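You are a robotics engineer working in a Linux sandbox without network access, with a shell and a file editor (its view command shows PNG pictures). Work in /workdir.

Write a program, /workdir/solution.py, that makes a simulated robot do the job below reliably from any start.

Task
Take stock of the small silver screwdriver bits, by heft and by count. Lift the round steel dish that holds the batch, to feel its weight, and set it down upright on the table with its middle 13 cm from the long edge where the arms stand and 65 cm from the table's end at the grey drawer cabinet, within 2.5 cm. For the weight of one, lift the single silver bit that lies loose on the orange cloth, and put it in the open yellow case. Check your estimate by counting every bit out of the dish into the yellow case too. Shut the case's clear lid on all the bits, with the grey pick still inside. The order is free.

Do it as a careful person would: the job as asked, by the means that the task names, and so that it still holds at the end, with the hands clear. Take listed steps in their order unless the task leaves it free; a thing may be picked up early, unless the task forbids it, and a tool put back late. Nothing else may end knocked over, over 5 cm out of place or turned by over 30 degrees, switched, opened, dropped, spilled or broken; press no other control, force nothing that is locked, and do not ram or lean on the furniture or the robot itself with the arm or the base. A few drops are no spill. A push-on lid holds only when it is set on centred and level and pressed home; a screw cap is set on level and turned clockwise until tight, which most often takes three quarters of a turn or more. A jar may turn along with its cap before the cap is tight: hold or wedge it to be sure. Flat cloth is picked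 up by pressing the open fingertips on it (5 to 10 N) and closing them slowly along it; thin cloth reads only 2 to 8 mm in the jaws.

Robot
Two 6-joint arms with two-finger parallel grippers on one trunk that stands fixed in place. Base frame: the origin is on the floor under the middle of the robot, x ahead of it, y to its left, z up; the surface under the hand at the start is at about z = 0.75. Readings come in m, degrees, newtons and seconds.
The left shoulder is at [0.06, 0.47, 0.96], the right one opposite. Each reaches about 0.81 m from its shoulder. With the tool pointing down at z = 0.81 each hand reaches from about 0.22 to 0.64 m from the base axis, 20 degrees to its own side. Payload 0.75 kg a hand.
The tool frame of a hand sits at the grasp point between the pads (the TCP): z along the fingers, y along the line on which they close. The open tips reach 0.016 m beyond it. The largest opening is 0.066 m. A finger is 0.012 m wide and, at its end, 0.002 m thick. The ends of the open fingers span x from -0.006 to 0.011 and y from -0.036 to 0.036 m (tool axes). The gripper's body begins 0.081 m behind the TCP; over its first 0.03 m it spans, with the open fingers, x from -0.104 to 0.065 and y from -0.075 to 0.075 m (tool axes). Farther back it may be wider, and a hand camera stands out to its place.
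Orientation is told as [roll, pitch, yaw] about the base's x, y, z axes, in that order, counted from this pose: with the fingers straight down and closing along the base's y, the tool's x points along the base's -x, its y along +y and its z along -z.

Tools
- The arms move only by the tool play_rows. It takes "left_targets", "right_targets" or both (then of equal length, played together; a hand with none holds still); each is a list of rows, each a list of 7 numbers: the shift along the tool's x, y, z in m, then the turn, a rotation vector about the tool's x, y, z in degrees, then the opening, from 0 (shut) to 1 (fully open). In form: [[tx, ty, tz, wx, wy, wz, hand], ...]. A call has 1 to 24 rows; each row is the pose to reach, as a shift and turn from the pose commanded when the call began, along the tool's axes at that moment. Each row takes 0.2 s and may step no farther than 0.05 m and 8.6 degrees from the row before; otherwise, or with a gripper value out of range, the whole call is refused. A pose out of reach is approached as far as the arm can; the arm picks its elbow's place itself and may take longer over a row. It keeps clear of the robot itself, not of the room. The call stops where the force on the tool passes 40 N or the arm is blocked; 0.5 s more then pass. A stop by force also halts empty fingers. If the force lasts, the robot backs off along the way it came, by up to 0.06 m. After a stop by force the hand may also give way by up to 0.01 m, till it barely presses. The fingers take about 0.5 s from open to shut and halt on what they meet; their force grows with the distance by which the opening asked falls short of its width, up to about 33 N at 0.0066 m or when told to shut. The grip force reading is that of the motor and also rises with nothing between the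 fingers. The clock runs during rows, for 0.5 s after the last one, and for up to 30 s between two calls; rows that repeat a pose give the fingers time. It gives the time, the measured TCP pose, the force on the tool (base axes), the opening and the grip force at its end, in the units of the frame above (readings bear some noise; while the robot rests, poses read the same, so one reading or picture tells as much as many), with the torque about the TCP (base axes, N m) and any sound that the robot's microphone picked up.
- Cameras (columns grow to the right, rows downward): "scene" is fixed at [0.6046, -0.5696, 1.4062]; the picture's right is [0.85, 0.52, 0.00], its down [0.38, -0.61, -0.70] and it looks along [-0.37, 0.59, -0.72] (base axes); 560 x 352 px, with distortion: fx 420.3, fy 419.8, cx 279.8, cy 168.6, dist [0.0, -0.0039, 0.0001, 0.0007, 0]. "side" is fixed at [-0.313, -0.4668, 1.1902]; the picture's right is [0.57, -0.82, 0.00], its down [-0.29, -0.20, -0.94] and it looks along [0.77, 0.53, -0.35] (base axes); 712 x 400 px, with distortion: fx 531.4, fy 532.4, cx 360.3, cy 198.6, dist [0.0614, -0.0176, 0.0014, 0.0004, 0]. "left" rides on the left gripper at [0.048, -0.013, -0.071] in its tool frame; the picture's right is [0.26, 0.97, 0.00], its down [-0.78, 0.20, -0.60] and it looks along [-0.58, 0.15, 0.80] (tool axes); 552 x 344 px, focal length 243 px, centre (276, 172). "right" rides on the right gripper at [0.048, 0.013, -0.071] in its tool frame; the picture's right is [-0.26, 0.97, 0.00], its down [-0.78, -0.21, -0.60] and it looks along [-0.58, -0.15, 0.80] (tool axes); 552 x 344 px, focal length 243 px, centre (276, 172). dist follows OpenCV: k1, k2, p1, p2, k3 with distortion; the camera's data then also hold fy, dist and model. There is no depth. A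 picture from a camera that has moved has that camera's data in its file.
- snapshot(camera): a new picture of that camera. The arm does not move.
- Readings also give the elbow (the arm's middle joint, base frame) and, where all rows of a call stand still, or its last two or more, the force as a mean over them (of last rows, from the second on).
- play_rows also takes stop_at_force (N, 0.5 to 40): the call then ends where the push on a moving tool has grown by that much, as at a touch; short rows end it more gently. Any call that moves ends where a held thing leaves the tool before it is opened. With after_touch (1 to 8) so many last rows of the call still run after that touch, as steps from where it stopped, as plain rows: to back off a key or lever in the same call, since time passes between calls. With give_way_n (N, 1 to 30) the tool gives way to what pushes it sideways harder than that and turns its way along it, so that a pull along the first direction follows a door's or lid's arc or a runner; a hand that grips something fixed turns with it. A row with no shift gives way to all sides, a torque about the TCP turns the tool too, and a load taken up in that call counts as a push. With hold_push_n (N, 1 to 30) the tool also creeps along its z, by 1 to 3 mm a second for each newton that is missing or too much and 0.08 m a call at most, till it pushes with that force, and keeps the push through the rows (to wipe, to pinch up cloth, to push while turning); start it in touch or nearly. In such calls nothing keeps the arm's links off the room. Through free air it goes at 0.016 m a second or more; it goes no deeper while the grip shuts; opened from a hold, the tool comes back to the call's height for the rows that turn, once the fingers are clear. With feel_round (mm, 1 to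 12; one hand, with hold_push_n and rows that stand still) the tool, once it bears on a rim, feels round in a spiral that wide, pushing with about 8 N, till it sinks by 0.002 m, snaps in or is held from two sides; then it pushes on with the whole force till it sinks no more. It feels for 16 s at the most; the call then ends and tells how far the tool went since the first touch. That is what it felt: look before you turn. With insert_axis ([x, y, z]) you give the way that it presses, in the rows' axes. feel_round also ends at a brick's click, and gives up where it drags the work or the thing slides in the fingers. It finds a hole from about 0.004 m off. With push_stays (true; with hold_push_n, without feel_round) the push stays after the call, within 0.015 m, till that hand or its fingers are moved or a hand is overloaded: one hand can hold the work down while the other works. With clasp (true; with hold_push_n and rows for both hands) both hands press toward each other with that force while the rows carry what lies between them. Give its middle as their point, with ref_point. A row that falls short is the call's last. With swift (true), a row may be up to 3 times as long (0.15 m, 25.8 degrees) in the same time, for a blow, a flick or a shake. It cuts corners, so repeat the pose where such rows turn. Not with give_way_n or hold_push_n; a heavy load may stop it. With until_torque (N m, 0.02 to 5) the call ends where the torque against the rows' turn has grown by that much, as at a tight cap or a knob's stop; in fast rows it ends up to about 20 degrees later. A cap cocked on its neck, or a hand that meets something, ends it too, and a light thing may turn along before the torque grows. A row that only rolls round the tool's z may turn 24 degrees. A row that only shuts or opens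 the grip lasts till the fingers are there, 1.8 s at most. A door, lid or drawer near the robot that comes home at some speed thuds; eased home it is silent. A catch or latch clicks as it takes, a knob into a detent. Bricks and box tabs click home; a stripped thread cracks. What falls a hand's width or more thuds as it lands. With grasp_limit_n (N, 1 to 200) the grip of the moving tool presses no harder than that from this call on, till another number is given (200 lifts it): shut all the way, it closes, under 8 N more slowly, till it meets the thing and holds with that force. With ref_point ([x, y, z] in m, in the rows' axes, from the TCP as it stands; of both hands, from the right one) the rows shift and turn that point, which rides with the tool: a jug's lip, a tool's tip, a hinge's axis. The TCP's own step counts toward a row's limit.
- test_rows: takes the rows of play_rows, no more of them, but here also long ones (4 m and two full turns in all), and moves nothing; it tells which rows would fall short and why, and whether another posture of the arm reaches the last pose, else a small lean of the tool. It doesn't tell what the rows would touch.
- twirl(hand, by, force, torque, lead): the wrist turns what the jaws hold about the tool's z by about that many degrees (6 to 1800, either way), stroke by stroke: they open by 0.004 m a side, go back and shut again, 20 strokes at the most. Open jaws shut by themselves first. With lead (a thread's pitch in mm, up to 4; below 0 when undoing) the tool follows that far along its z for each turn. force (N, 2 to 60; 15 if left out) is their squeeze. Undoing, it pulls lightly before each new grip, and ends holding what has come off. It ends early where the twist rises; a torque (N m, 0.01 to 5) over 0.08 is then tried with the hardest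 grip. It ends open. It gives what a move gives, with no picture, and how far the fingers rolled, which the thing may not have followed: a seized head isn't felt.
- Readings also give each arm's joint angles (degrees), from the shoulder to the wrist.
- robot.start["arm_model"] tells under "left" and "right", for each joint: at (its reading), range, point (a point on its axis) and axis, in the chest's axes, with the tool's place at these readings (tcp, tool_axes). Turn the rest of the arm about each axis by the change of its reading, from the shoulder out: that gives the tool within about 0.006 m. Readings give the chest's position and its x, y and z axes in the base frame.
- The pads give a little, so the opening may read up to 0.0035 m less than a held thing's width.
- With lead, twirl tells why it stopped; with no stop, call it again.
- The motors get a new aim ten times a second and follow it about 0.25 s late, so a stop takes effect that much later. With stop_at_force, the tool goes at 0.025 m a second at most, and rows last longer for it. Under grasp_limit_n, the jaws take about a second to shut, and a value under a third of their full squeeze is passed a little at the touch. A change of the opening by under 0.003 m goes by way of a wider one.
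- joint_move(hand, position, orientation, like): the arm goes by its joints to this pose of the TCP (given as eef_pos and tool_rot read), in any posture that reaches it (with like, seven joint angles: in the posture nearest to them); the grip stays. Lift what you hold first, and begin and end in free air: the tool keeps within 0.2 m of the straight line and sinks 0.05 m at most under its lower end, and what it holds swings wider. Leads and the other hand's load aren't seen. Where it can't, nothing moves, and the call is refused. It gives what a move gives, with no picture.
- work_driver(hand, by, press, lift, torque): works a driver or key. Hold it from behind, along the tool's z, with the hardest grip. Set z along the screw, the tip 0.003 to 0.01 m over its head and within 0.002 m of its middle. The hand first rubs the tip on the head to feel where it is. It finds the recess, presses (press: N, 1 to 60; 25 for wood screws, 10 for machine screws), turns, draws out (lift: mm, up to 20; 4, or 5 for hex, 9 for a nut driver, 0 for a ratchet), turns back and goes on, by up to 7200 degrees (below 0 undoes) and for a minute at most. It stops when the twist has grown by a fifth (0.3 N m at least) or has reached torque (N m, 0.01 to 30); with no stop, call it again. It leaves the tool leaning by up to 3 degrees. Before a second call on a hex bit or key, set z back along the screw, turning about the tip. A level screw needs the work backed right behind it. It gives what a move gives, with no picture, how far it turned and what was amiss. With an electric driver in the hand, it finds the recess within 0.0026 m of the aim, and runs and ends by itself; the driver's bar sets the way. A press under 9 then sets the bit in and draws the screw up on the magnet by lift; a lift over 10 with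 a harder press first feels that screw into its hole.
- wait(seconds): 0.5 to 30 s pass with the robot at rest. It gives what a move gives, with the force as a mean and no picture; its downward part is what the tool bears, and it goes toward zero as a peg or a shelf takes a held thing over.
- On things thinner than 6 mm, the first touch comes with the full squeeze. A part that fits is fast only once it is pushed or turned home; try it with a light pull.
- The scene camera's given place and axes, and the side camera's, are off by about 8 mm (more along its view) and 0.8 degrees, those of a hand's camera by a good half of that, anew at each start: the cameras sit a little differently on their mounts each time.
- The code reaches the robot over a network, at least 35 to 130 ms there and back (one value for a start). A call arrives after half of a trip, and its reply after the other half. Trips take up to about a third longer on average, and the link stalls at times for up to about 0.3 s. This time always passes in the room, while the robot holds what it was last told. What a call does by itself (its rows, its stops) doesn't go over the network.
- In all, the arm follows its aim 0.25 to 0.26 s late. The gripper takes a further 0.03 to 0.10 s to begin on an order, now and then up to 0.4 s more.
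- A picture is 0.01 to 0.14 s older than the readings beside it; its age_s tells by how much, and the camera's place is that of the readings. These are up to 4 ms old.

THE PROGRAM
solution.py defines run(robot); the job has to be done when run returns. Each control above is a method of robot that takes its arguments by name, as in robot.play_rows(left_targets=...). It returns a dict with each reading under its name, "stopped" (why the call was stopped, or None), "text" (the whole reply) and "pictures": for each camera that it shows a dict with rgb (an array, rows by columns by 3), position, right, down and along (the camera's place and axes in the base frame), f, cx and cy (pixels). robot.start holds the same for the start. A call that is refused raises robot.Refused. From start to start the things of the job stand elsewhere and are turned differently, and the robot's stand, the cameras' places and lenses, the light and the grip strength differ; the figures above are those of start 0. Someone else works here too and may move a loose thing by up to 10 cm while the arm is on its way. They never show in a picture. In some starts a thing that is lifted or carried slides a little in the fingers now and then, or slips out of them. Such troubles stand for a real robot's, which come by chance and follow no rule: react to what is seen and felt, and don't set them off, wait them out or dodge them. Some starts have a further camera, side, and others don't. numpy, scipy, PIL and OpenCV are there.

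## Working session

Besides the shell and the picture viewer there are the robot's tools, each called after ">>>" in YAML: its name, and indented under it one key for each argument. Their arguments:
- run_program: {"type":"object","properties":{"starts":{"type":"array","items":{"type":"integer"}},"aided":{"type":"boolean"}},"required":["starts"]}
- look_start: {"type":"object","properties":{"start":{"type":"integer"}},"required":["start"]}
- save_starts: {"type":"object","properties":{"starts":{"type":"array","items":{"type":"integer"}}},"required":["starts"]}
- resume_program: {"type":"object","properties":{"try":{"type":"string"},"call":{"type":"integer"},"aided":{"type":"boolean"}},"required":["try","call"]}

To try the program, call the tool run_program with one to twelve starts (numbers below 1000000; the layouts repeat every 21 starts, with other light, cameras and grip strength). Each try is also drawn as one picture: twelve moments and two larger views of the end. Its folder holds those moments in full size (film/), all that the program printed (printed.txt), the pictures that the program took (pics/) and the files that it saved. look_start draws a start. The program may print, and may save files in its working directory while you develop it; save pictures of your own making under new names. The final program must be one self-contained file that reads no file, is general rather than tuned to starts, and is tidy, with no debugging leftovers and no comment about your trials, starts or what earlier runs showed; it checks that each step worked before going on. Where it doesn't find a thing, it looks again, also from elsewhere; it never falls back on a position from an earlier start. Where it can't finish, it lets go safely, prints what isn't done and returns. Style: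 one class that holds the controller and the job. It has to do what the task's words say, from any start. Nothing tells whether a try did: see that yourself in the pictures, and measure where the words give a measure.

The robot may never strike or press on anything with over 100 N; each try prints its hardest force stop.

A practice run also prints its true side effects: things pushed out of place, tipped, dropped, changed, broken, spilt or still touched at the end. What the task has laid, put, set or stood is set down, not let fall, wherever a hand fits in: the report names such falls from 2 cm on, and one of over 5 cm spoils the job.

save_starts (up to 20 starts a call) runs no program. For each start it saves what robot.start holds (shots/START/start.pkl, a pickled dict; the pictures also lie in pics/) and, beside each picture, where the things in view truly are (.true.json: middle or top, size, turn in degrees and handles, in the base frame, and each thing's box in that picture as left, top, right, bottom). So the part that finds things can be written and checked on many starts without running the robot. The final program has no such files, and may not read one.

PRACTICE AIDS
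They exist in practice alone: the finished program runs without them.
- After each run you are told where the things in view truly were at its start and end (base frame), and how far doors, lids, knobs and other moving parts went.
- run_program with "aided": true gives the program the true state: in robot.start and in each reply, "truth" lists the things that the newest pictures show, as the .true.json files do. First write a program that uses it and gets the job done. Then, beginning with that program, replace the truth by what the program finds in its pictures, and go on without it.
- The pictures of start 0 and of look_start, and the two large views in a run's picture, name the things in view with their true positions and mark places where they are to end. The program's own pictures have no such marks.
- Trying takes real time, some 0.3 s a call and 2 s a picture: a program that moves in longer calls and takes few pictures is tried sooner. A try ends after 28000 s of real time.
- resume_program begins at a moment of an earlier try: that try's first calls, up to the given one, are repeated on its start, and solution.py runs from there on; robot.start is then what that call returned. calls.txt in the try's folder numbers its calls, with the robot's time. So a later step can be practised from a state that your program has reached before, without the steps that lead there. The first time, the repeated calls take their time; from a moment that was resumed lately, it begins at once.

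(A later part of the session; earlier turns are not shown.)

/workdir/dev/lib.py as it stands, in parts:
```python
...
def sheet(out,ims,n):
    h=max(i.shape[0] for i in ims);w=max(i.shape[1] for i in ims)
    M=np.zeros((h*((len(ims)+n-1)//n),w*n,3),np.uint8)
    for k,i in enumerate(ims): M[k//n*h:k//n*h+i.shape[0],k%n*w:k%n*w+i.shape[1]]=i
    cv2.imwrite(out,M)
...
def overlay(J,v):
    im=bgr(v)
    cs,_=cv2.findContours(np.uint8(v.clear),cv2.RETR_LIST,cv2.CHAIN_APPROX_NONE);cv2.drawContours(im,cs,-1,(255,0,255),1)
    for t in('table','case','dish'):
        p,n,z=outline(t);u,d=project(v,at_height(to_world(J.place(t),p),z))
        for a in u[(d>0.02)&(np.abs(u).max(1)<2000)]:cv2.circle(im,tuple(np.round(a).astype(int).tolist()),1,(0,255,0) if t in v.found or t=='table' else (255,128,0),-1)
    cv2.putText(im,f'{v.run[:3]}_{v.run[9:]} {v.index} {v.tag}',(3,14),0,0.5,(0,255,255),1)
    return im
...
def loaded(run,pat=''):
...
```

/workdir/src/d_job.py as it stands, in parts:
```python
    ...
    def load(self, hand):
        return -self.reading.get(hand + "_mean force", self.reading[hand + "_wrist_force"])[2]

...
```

```bash
cd /workdir && python3 - <<'E'
import pickle,numpy as np
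L=pickle.load(open('runs/014_start14/log.pkl','rb'));last=None
for i,(n,kw,r,tag) in enumerate(L[:260]):
    T=[(t['centre'],t['yaw']) for t in r.get('truth',[]) if t['name']=='yellow bit case']
    if T and (last is None or np.linalg.norm(np.subtract(T[0][0],last[0][0]))>0.004): print(i,n,tag[-50:],T,r.get('time_s'),r.get('heard'));last=T
E
grep -n -E "HARNESS|GIVEUP" runs/014_start14/out.txt | cut -c1-80
```

```text
0 start  [([0.349, -0.06, 0.756], -90.0)] 0.0 None
21 play_rows  [([0.404, -0.082, 0.759], -101.0)] 34.6 None
194 play_rows count_out/ferry/put_in_case/release/grip [([0.404, -0.085, 0.756], -100.0)] 286.6 None
225 play_rows count_out/ferry/put_in_case [([0.404, -0.085, 0.795], -100.0)] 332.0 None
226 play_rows count_out/ferry/inspect/look_at/travel [([0.316, -0.038, 0.868], -86.0)] 334.2 None
228 play_rows count_out/ferry/inspect/find/look_at/travel [([0.302, -0.093, 0.93], -38.0)] 337.3 None
230 play_rows count_out/ferry/inspect/find/look_at/travel [([0.297, -0.197, 0.932], -48.0)] 340.4 None
232 play_rows count_out/ferry/inspect/find/look_at/travel [([0.407, -0.076, 0.928], -46.0)] 344.3 None
234 play_rows count_out/ferry/inspect/find/look_at/travel [([0.201, -0.109, 0.928], -27.0)] 348.5 None
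236 play_rows count_out/ferry/inspect/find/look_at/travel [([0.404, -0.181, 0.935], -55.0)] 351.7 None
238 play_rows count_out/ferry/inspect/find/look_at/travel [([0.308, 0.014, 0.925], -30.0)] 356.5 None
240 play_rows count_out/ferry/inspect/find/look_at/travel [([0.191, -0.214, 0.933], -36.0)] 361.1 None
242 play_rows count_out/ferry/inspect/find/look_at/travel [([0.415, 0.027, 0.923], -38.0)] 366.9 None
244 play_rows count_out/ferry/inspect/find/look_at/travel [([0.203, 0.0, 0.923], -20.0)] 372.3 None
246 play_rows count_out/ferry/inspect/find/look_at/travel [([0.295, -0.29, 0.936], -61.0)] 377.1 None
248 play_rows count_out/ferry/inspect/find/look_at/travel [([0.406, -0.282, 0.93], -67.0)] 380.1 None
250 play_rows count_out/ferry/inspect/find/look_at/travel [([0.187, -0.311, 0.931], -50.0)] 383.7 None
253 play_rows count_out/ferry/inspect/find/look_at/travel/park [([0.281, -0.365, 1.008], -88.0)] 387.0 None
13:HARNESS case [ 0.0493 -0.0187] -10.179836143462783
27:HARNESS done 28
72:HARNESS fooled
87:   GIVEUP Traceback (most recent call last):
306:   GIVEUP Traceback (most recent call last):
514:   GIVEUP Traceback (most recent call last):
```

```bash
cd /workdir && sed -n '72,86p' runs/014_start14/out.txt | sed 's/stow_loose_bit.fetch_from_cloth.ferry.//' | cut -c1-170; grep -E "^(21[5-9]|22[0-6]) " runs/014_start14/out.txt | sed 's/count_out.ferry.//' | cut -c1-170; python3 - <<'E'
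import os;os.chdir('/workdir')
exec(open('dev/lib.py').read())
V=[(v.index,overlay(J,v)) for J,v in loaded('014_start14','put_in_case|#22[79]#')]
print([i for i,_ in V])
ims=[V[0][1],V[3][1],V[5][1]]+[im for i,im in V if i>215][:3]
sheet('view/a.png',ims,3)
E
```

```text
HARNESS fooled
66 put_in_case/travel r t 102.4 to [331.9, -93.5, 786.0] [-1.0, 0.0, 0.0] err [0.5, 0.2, 1.7] gap 0.0027 Fz -6.2 HOLD top 0.803 
67 put_in_case r LOOK  
68 put_in_case/travel r t 103.9 to [331.9, -93.5, 795.0] [-1.0, 0.0, 0.0] err [-1.7, -0.6, -0.5] gap 0.0027 Fz -8.6 HOLD top 0.795 
69 put_in_case r LOOK  
70 put_in_case/travel r t 105.5 to [331.9, -93.5, 795.0] [-1.0, 0.0, 0.0] err [0.3, 1.3, 1.6] gap 0.0027 Fz -6.0 HOLD top 0.795 
71 put_in_case r LOOK  
72 put_in_case/travel r t 107.2 to [331.9, -93.5, 840.0] [-1.0, 0.0, 0.0] err [0.2, -1.8, -1.5] gap 0.0027 Fz -8.7 HOLD top 0.840 
73 put_in_case r LOOK  dish [323.0, -254.1] T[330.0, -250.0] 
74 put_in_case/travel r t 109.4 to [332.0, -93.5, 795.0] [-1.0, 0.0, 0.0] err [0.7, -0.8, 0.5] gap 0.0027 Fz 6.4 HOLD top 0.839 
75 put_in_case r LOOK  
76 put_in_case/travel r t 111.5 to [332.0, -93.5, 870.0] [-1.0, 0.0, 0.0] err [-1.8, 1.3, 1.8] gap 0.0027 Fz -8.7 HOLD top 0.870 
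77 put_in_case r LOOK  dish [323.1, -254.2] T[330.0, -250.0] 
78 put_in_case/travel r t 114.0 to [332.1, -93.4, 795.0] [-1.0, 0.0, 0.0] err [-1.2, -0.8, -1.1] gap 0.0027 Fz 3.9 HOLD top 0.872 
79 put_in_case r LOOK  
215 pick/touch_down r t 317.9 to [368.1, -283.9, 765.1] [75.0, 0.0, 0.0] err [1.4, 0.3, 0.8] gap 0.0178 Fz 6.3  
216 pick/touch_down r t 318.9 to [368.1, -283.9, 764.1] [75.0, 0.0, 0.0] err [1.2, 0.2, 1.6] gap 0.0178 Fz 6.3  
217 pick/touch_down r t 319.8 to [368.1, -283.9, 763.1] [75.0, 0.0, 0.0] err [1.0, 0.2, 2.1] gap 0.0178 Fz 9.3  
219 pick r t 322.4 to [368.1, -283.9, 803.0] [75.0, 0.0, 0.0] err [0.5, -0.4, 1.3] gap 0.0027 Fz -8.7 HOLD top 0.803 
220 put_in_case/travel r t 326.2 to [404.1, -143.1, 786.0] [-10.0, 0.0, 0.0] err [0.1, -1.9, -1.8] gap 0.0027 Fz 1.8 HOLD top 0.804 
221 put_in_case r LOOK  case [398.8, -89.4] -9.9 T[404.0, -85.0] dish [330.7, -255.5] T[340.0, -253.0] 
222 put_in_case r t 328.0 to [403.0, -141.4, 766.0] [-10.0, 0.0, 0.0] err [-0.5, 0.3, 0.1] gap 0.0027 Fz 4.3 HOLD top 0.766 
223 put_in_case r t 329.1 to [403.0, -141.4, 755.0] [-10.0, 0.0, 0.0] err [0.1, 1.2, 0.2] gap 0.0027 Fz 4.8 HOLD top 0.755 
225 put_in_case r t 332.0 to [403.0, -141.4, 803.0] [-10.0, 0.0, 0.0] err [-0.5, -0.9, -7.8] gap 0.0081 Fz -9.6  
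226 inspect/look_at/travel r t 334.2 to [328.3, -92.9, 865.0] [3.0, 0.0, 0.0] err [-0.5, 1.1, 2.8] gap 0.0086 Fz -8.2  
[67, 69, 71, 73, 75, 77, 79, 107, 191, 221, 227, 229]
```

View /workdir/view/a.png

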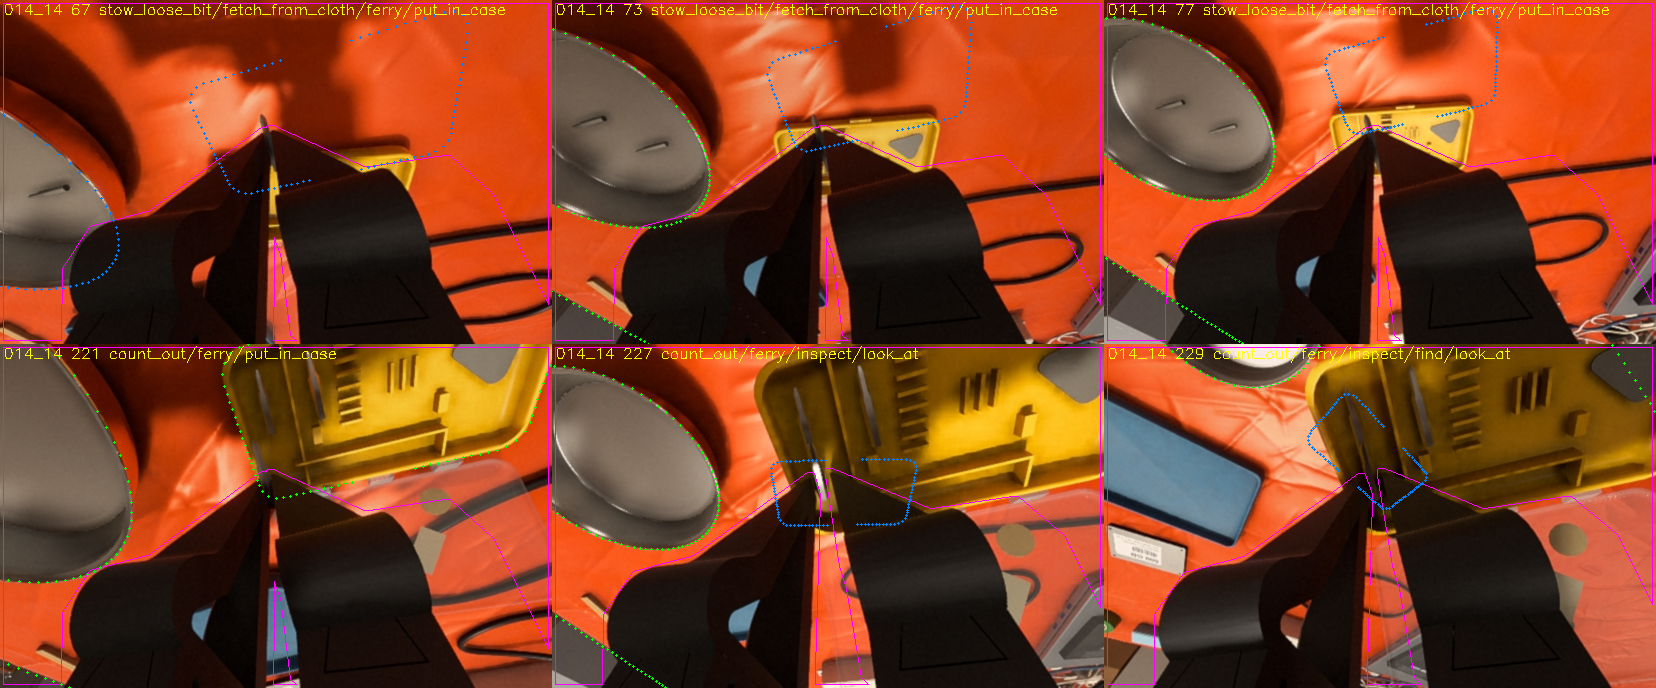

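```bash
cd /workdir && grep -E "count_out.*put_in_case" runs/014_start4/out.txt | sed 's/count_out.ferry.//' | cut -c1-150 | sed -n '1,12p'; grep -B3 -A12 SLIPPED runs/014_start4/out.txt | cut -c1-170 | head -14; python3 - <<'E'
import os;os.chdir('/workdir')
exec(open('dev/lib.py').read())
V=[(v.index,overlay(J,v)) for J,v in loaded('014_start4','count_out.*put_in_case')]
print([i for i,_ in V])
sheet('view/a.png',[V[k][1] for k in (0,1,4)],3)
E
```

```text
181 put_in_case/travel l t 286.0 to [440.8, 59.1, 786.0] [-6.0, -2.0, -2.0] err [2.2, -1.0, 3.4] gap 0.0031 Fz 3.3 HOLD top 0.803 
182 put_in_case l LOOK  
183 put_in_case/travel l t 288.1 to [440.8, 59.1, 795.0] [-6.0, -2.0, -2.0] err [-1.1, 1.1, -2.3] gap 0.0031 Fz -4.9 HOLD top 0.795 
184 put_in_case l LOOK  
185 put_in_case/travel l t 290.1 to [440.8, 59.1, 795.0] [-6.0, -2.0, -2.0] err [1.0, -0.7, -0.3] gap 0.0031 Fz -4.1 HOLD top 0.795 
186 put_in_case l LOOK  
187 put_in_case/travel l t 292.6 to [440.8, 59.1, 840.0] [-6.0, -3.0, -3.0] err [-2.6, -2.0, 1.1] gap 0.0031 Fz -6.7 HOLD top 0.840 
188 put_in_case l LOOK  case [457.2, 108.4] -6.2 T[463.0, 109.0] 
189 put_in_case/travel l t 295.4 to [440.8, 58.8, 795.0] [-6.0, -2.0, -2.0] err [-1.2, 2.0, -1.5] gap 0.0031 Fz 2.7 HOLD top 0.841 
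190 put_in_case l LOOK  
191 put_in_case/travel l t 298.6 to [440.8, 58.8, 870.0] [-6.0, -3.0, -4.0] err [3.0, 1.9, 0.0] gap 0.0031 Fz -7.4 HOLD top 0.870 
192 put_in_case l LOOK  case [457.3, 108.3] -6.0 T[463.0, 109.0] 
133 heft_dish/carry_dish l t 209.8 to [348.2, -39.4, 829.9] [22.0, -25.0, 0.0] err [-1.3, -0.4, 0.2] gap 0.0028 Fz -12.3 HOLD top 0.830 
134 heft_dish/carry_dish/weigh l t 211.5 to [346.9, -39.8, 842.1] [22.0, -25.0, 0.0] err [0.3, -0.1, -0.0] gap 0.0028 Fz -12.7 HOLD top 0.842 
135 heft_dish/carry_dish/weigh l t 213.5 to [346.9, -39.8, 830.1] [22.0, -25.0, 0.0] err [-0.2, -0.6, 1.0] gap 0.0028 Fz 3.2 HOLD top 0.830 
   SLIPPED 136 stopped in row 19 (left hand): the held thing left the tool; the commanded pose is now the measured one None
138 heft_dish/carry_dish l t 220.6 to [321.4, 183.5, 883.8] [22.0, -27.0, -1.0] err [3.9, -5.0, 8.8] gap 0.0251 Fz -4.4  
139 heft_dish/inspect/look_at/travel l t 223.1 to [285.9, 107.0, 865.0] [-6.0, 0.0, 0.0] err [0.5, 0.2, -3.2] gap 0.0657 Fz 0.7  
140 heft_dish/inspect/look_at l LOOK  case [455.5, 108.7] -6.5 T[461.0, 109.0] dish [347.4, 55.1] MOVED T[355.0, 55.0] 
141 heft_dish/inspect/look_at/travel l t 226.5 to [307.5, 112.6, 850.0] [-55.0, 0.0, 0.0] err [-0.2, -1.3, 1.2] gap 0.0657 Fz 1.5  
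142 heft_dish/inspect/look_at l LOOK  dish [347.7, 55.2] T[355.0, 55.0] 
143 heft_dish/inspect/look_at/travel l t 229.4 to [360.1, 124.1, 845.0] [-100.0, 0.0, 0.0] err [-1.4, -0.1, -0.7] gap 0.0657 Fz 1.9  
144 heft_dish/inspect/look_at l LOOK  case [456.1, 108.8] -6.6 T[461.0, 109.0] dish [347.8, 55.1] T[355.0, 55.0] 
145 heft_dish/carry_dish/travel l t 235.0 to [305.8, 159.0, 873.6] [22.0, -25.0, 0.0] err [0.7, 1.5, 1.4] gap 0.0657 Fz -3.4  
146 heft_dish/carry_dish l LOOK  case [456.1, 108.8] -6.6 T[461.0, 109.0] dish [347.7, 54.9] T[355.0, 55.0] 
147 heft_dish/carry_dish/travel l t 237.3 to [315.3, 135.3, 819.2] [22.0, -25.0, 0.0] err [0.4, 0.7, -0.9] gap 0.0657 Fz 5.6  
[182, 184, 186, 188, 190, 192, 194, 218, 220, 222, 224, 226, 228, 230]
```

View /workdir/view/a.png

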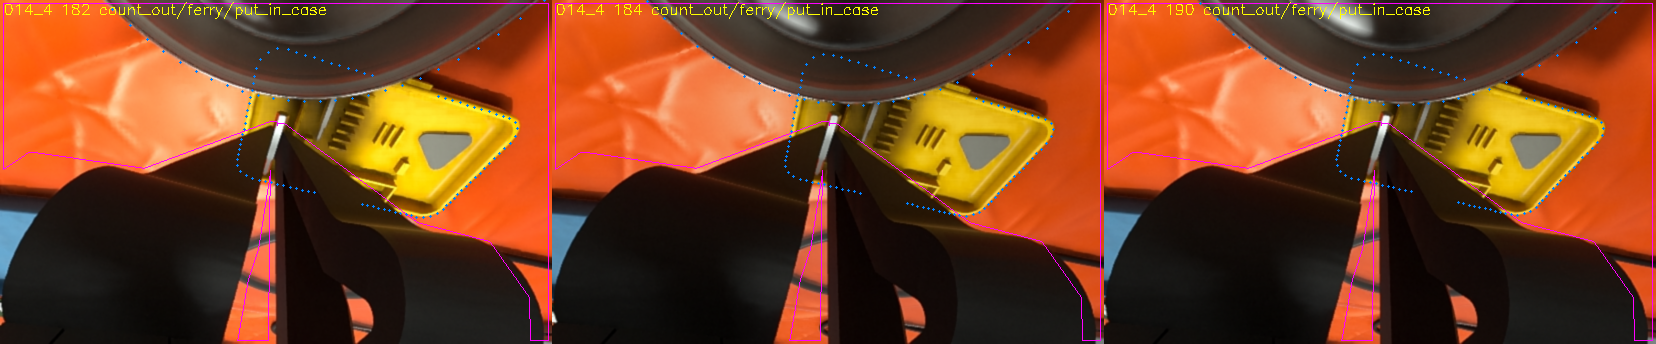

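```bash
cd /workdir; wc -l src/*.py dev/*.py; cat mk.sh; cat src/a_head.py
```

```text
   242 src/a_head.py
   478 src/b_core.py
    58 src/c_bits.py
   456 src/d_job.py
    19 dev/an1.py
    20 dev/an2.py
    22 dev/an3.py
    47 dev/an4.py
    19 dev/an5.py
    55 dev/an6.py
    36 dev/an7.py
    31 dev/base.py
    22 dev/bits.py
    19 dev/camerr.py
    14 dev/casec.py
    10 dev/casetop.py
    12 dev/casev.py
    17 dev/clothv.py
    11 dev/collect.py
    25 dev/cord.py
    33 dev/cord2.py
    18 dev/crops.py
     5 dev/ed.py
    44 dev/exp1.py
    78 dev/exp2.py
    44 dev/exp3.py
    29 dev/exp4.py
    82 dev/fit.py
    39 dev/fitmask.py
    12 dev/fr.py
    45 dev/harness.py
    25 dev/kin.py
    48 dev/lib.py
     9 dev/marks.py
    12 dev/masks.py
    14 dev/mont.py
    13 dev/pics.py
    15 dev/rec.py
    26 dev/replay.py
    10 dev/rp.py
    11 dev/sheet.py
    11 dev/slab.py
    13 dev/summ.py
    15 dev/tab.py
    63 dev/wrap.py
  2327 total
#!/bin/bash
cd /workdir
if [ "$1" = final ]; then cat src/*.py > solution.py
elif [ "$1" = harness ]; then (cat src/*.py dev/wrap.py dev/harness.py; echo "$2") > solution.py
else cat src/*.py dev/wrap.py > solution.py; fi
python3 -c "import ast;ast.parse(open('/workdir/solution.py').read())" && wc -l solution.py
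"""Take stock of the screwdriver bits: heft the dish and one bit, count all bits into the case, shut it.

The hand cameras do all the finding. Every picture is matched against the outlines of the table, the case and
the dish; a Kalman filter turns these matches into the places of the things and into the errors of each arm's
readings. Poses are those of the middle of the fingertips: [x, y, z, yaw, roll, pitch], in metres and degrees.
"""
from itertools import combinations, product
from types import SimpleNamespace

import cv2
import numpy as np
from scipy.ndimage import map_coordinates, maximum_filter1d
from scipy.optimize import least_squares
from scipy.spatial.transform import Rotation

# The robot.
HANDS = ("right", "left")
SIDE = {"right": -1.0, "left": 1.0}
JOINTS = [0, 1, 3, 4, 5, 6]
DOWN = np.diag([-1.0, 1.0, -1.0])
TIP = np.array([0.003, 0.0, 0.016])  # middle of the fingertips, tool frame
FULL_GAP = 0.066
FINGER_HULLS = [  # two convex bodies that cover a finger: tool frame, mm, y counted from its pad
    [(9, 0, 16), (-1.4, 0, 16), (-25, 6, -53), (20, 31, -47), (25, 6, -51)],
    [(19, 5, -34), (18, 41, -36), (16, 43, -46), (12, 6, -62), (-18, 52, -72), (-27, 7, -54), (-10, 8, -40)]]
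WRIST_TO_TIP = 0.216
PLATE_X, PLATE_Z = 0.185, 0.835  # front edge and top of the plate that bears the arms
PARKED = {hand: np.array([0.29, 0.42 * SIDE[hand], 1.0, 0, 0, 25]) for hand in HANDS}
EASY_STRETCH, STRETCH = 0.55, 0.588  # wrist from shoulder: beyond the first the hand leans, the second is the limit
JOINT_DRAG = np.radians([0.19, 0.0, 0.35, 0.25, 0.22, 0.2])  # how far a joint trails its command
SHOULDER_LAG = np.radians([[0, 1.7, -0.4, 0, 0.4, 0], [0, -0.5, -0.1, 0, 0.05, 0]])  # rising, sinking

# The things. The case's axes: u towards the hinge, v along it.
TABLE_Z = 0.75
GOAL_ON_TABLE = np.array([0.13, 0.65])
DISH_RADIUS, DISH_RIM_Z, DISH_FLOOR_Z, DISH_FLOOR_RADIUS = 0.075, 0.792, 0.7645, 0.055
DISH_SLANT = 25.0
CASE_HALF, CASE_CORNER, CASE_RIM_Z, CASE_FLOOR_Z = np.array([0.036, 0.0653]), 0.011, 0.761, 0.754
CASE_RIBS = [((-0.030, -0.039), (0.030, -0.039)), ((0.0195, -0.035), (0.0195, 0.027))]
CASE_SLOTS = np.array([(-10.5, -28), (-11, -51), (14, -51)]) / 1000
HINGE, LID_LENGTH, LID_DEPTH, LID_OPEN = np.array([0.0375, 0.759]), 0.074, 0.012, 125.0  # u, z; m; m; degrees
BIT_LENGTH, BIT_WIDTH, BIT_RASTER = 0.028, 0.004, 0.001
LEVEL = {"cloth": TABLE_Z, "dish": DISH_FLOOR_Z, "case": CASE_FLOOR_Z}

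# The work.
PICK_GAP, RIM_GAP, EMPTY_GAP = 0.018, 0.03, 0.0012
RIM_DEPTH, HEFT_LIFT, CARRY_LIFT = 0.02, 0.056, 0.042
BIT_LEVEL, TRAVEL_LEVELS = 0.786, (0.803, 0.835, 0.87, 0.92)
LOOKOUTS = [(0.29, -0.28, 22), (0.34, -0.14, 3), (0.34, 0.05, 3), (0.29, 0.15, 25), (0.29, -0.47, 10),
            (0.25, -0.52, 25), (0.25, -0.3, 30), (0.25, 0.3, 30)]  # x, y, pitch
GOAL_SLACK = 0.011
UP = np.array([0, 0, 1.0, 0, 0, 0])

# The filter's state: for each arm six joint offsets and the shift and tilt of its base; x, y, yaw of each thing.
STATE = {"right": slice(0, 12), "left": slice(12, 24),
         "table": slice(24, 27), "case": slice(27, 30), "dish": slice(30, 33)}
ARM_SIGMA = np.r_[np.radians([1.0, 0.4, 0.6, 2.6, 2.2, 2.4]), [0.004] * 3, np.radians([0.3] * 3)]
LOOSE = {"case": [0.1, 0.1, 0.7], "dish": [0.1, 0.1, 0.0001]}  # spread of a thing that may have been moved
VIEW_SIGMA = np.r_[[0.0005] * 3, np.radians([0.13] * 3)]  # what is left to each single picture


class GiveUp(Exception):
    """A step cannot be done."""


class Slipped(Exception):
    """What the fingers held has left them."""


def turn(vector):
    """Rotation matrix of a rotation vector in radians."""
    return cv2.Rodrigues(np.array(vector, float))[0]


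def turn_of(matrix):
    return Rotation.from_matrix(matrix).as_rotvec()


def tool_axes(pose):
    return Rotation.from_euler("ZXY", pose[3:6], degrees=True).as_matrix() @ DOWN


def heading(angle):
    return np.array([np.cos(angle), np.sin(angle)])


def to_world(place, points):
    """Points given in the axes of a thing that lies at place = (x, y, yaw), in the base frame."""
    c, s = heading(place[2])
    return np.asarray(points) @ np.array([[c, s], [-s, c]]) + place[:2]


def to_local(place, points):
    c, s = heading(place[2])
    return (np.asarray(points) - place[:2]) @ np.array([[c, -s], [s, c]])


def at_height(points, z):
    points = np.asarray(points, float)
    return np.concatenate([points, np.full(points.shape[:-1] + (1,), z)], axis=-1)


def wrap(angle, period):
    return (angle + period / 2) % period - period / 2


def outline(thing):
    """Points along a thing's outline in its own axes, their outward normals and their height."""
    if thing == "dish":
        normals = heading(np.linspace(0, 2 * np.pi, 90, endpoint=False)).T
        return DISH_RADIUS * normals, normals, DISH_RIM_Z
    if thing == "table":
        run = np.arange(0.02, 1.1, 0.012)[:, None]
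        return (np.vstack([run * [0, 1], run[:60] * [1, 0]]),
                np.array([[-1.0, 0]] * len(run) + [[0, -1.0]] * 60), TABLE_Z)
    core = CASE_HALF - CASE_CORNER
    quarter = ([((core[0], v), (1, 0)) for v in np.linspace(0.016, core[1], 11)]
               + [((u, core[1]), (0, 1)) for u in np.linspace(0.002, core[0], 8)]
               + [(core, heading(a)) for a in np.radians([22, 45, 68])])
    cores, normals = np.vstack([np.array(quarter) * s for s in product((1, -1), repeat=2)]).transpose(1, 0, 2)
    return cores + CASE_CORNER * normals, normals, CASE_RIM_Z


def finger_edges(gap, side):
    """Start, run and outward sense in the picture of the three edges that outline a finger (tool frame)."""
    near, far = np.array([0.009, side * gap / 2, 0.016]), np.array([-0.0014, side * gap / 2, 0.016])
    return [(near, far - near, -side),
            (far, 0.030 * np.array([-0.352, side * 0.094, -1]), -side),
            (near, 0.022 * np.array([0.173, side * 0.521, -1]), side)]


def hand_points(pose, gap):
    """Points on the fingers and on the gripper's body."""
    finger = np.vstack([np.linspace(*ends, 6) for hull in FINGER_HULLS for ends in combinations(hull, 2)]) / 1000
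    finger += [0, gap / 2, 0]
    body = list(product(np.linspace(-0.104, 0.065, 6), np.linspace(-0.075, 0.075, 6), [-0.081]))
    return pose[:3] + (np.vstack([finger, finger * [1, -1, 1], body]) - TIP) @ tool_axes(pose).T


def dish_points(centre, lift):
    """Points on the bottom and the rim of the dish, lifted off the table."""
    circle = outline("dish")[1]
    return np.vstack([at_height(centre + radius * circle, z + lift) for radius, z in
                      ((0.02, TABLE_Z), (0.04, TABLE_Z), (0.06, TABLE_Z), (DISH_RADIUS, DISH_RIM_Z))])


def rim_pose(hand, centre, azimuth, depth, lift=0.0):
    """Fingertips astride the dish's wall on the side of azimuth, that deep below the rim along the wall."""
    outward, downward = depth * heading(np.radians(DISH_SLANT))[::-1]
    return np.r_[centre + heading(np.radians(azimuth)) * (DISH_RADIUS - 0.001 - outward), DISH_RIM_Z - downward + lift,
                 azimuth - 90 * SIDE[hand], -DISH_SLANT * SIDE[hand], 0]


def lid_push(angle):
    """u and z of the shut fingertips that hold the lid at this angle.

    While the lid leans back, the finger's flank bears on its free edge and rises, so as not to shove the case."""
    cos, sin = heading(np.radians(angle))
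    face = HINGE + LID_DEPTH * np.array([sin, cos]) + [0.006, 0]
    if angle < 85:
        return face + np.interp(angle, [0, 85], [0.048, 0.064]) * np.array([-cos, sin])
    overlap = np.interp(angle, [85, LID_OPEN], [0.010, 0.043])
    return face + LID_LENGTH * np.array([-cos, sin]) + overlap * np.array([0.173, -1])


def project(camera, points):
    """Pixel and depth of points; camera holds position, axes (right, down, along as columns), f and centre."""
    local = (points - camera.position) @ camera.axes
    return camera.centre + camera.f * local[..., :2] / np.maximum(local[..., 2:], 1e-3), local[..., 2]


def sample(image, pixels, outside=0.0):
    return map_coordinates(image, [pixels[..., 1], pixels[..., 0]], order=1, cval=outside, output=np.float32)


def find_edges(image, pixels, normals, window):
    """Along each normal, the place of the steepest fall of the image, and that fall over one pixel."""
    steps = np.arange(-window - 1, window + 1.01, 0.5)
    profile = sample(image, pixels[:, None] + steps[:, None] * normals[:, None], np.nan)
    fall = np.nan_to_num(profile[:, :-2] - profile[:, 2:])
    rows, peak = np.arange(len(fall)), fall[:, 1:-1].argmax(1) + 1
    before, best, after = fall[rows, peak - 1], fall[rows, peak], fall[rows, peak + 1]
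    offset = steps[peak + 1] + 0.25 * np.clip((before - after) / np.minimum(before - 2 * best + after, -1e-9), -1, 1)
    return pixels + offset[:, None] * normals, best


def picture_normals(camera, points, tangents):
    """Pixels of points on a curve and the unit normals of the curve's image there."""
    pixels = project(camera, points)[0]
    run = project(camera, points + 1e-4 * tangents)[0] - pixels
    run /= np.linalg.norm(run, axis=1, keepdims=True) + 1e-12
    return pixels, run[:, ::-1] * [1, -1]


def grid(centre, half, step):
    """A square raster of x, y round centre: rows run along x, columns along y."""
    ticks = np.arange(-round(half / step), round(half / step) + 1) * step
    return np.stack(np.meshgrid(ticks + centre[0], ticks + centre[1], indexing="ij"), axis=-1)


def disc(radius):
    return np.uint8(np.linalg.norm(grid((0, 0), radius, BIT_RASTER), axis=-1) <= radius)


def correlate(image, kernel):
    return cv2.filter2D(np.float32(image), -1, np.float32(kernel), borderType=cv2.BORDER_CONSTANT)


def peak_of(score):
    return np.unravel_index(np.argmax(score), score.shape)


def surroundings(image, size=15):
    return cv2.medianBlur(np.uint8(np.clip(255 * image + 0.5, 0, 255)), size) / np.float32(255)


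def bars(places, marks, allowed, least, crowded=False):
    """Bit-sized bars in a raster of marks, best first, as (x, y, angle, score); crowded ones may have neighbours."""
    angles, scores = np.radians(np.arange(0, 180, 7.5)), []
    for angle in angles:
        frame = np.array([0, 0, angle])
        along, across = np.moveaxis(to_local(frame, grid((0, 0), 0.006, BIT_RASTER)), -1, 0)
        kernel = np.exp(-(across / 0.002) ** 2 - (along / 0.0045) ** 4)
        piece = correlate(marks, kernel / kernel.sum())

        def at(*offsets):
            return [cv2.warpAffine(piece, np.array([[1, 0, -column], [0, 1, -row]]), piece.shape[::-1])
                    for row, column in to_world(frame, offsets) / BIT_RASTER]

        thirds, ends = at((-0.009, 0), (0, 0), (0.009, 0)), at((-0.021, 0), (0.021, 0))
        flanks = [np.mean(at((-0.008, side), (0, side), (0.008, side)), 0) for side in (-0.007, 0.007)]
        clutter = 0.8 * np.min(ends, 0) + np.min(flanks, 0) if crowded else 0.8 * np.max(ends, 0) + np.mean(flanks, 0)
        scores.append((np.min(thirds, 0) + np.mean(thirds, 0)) / 2 - clutter)
    best, angle = np.max(scores, 0) * allowed, angles[np.argmax(scores, 0)]
    found = []
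    while best.max() > least and len(found) < 20:
        peak = peak_of(best)
        found.append(np.r_[places[peak], angle[peak], best[peak]])
        best[(np.abs(to_local(found[-1], places)) < [0.019, 0.0055]).all(-1)] = 0
    return found
```

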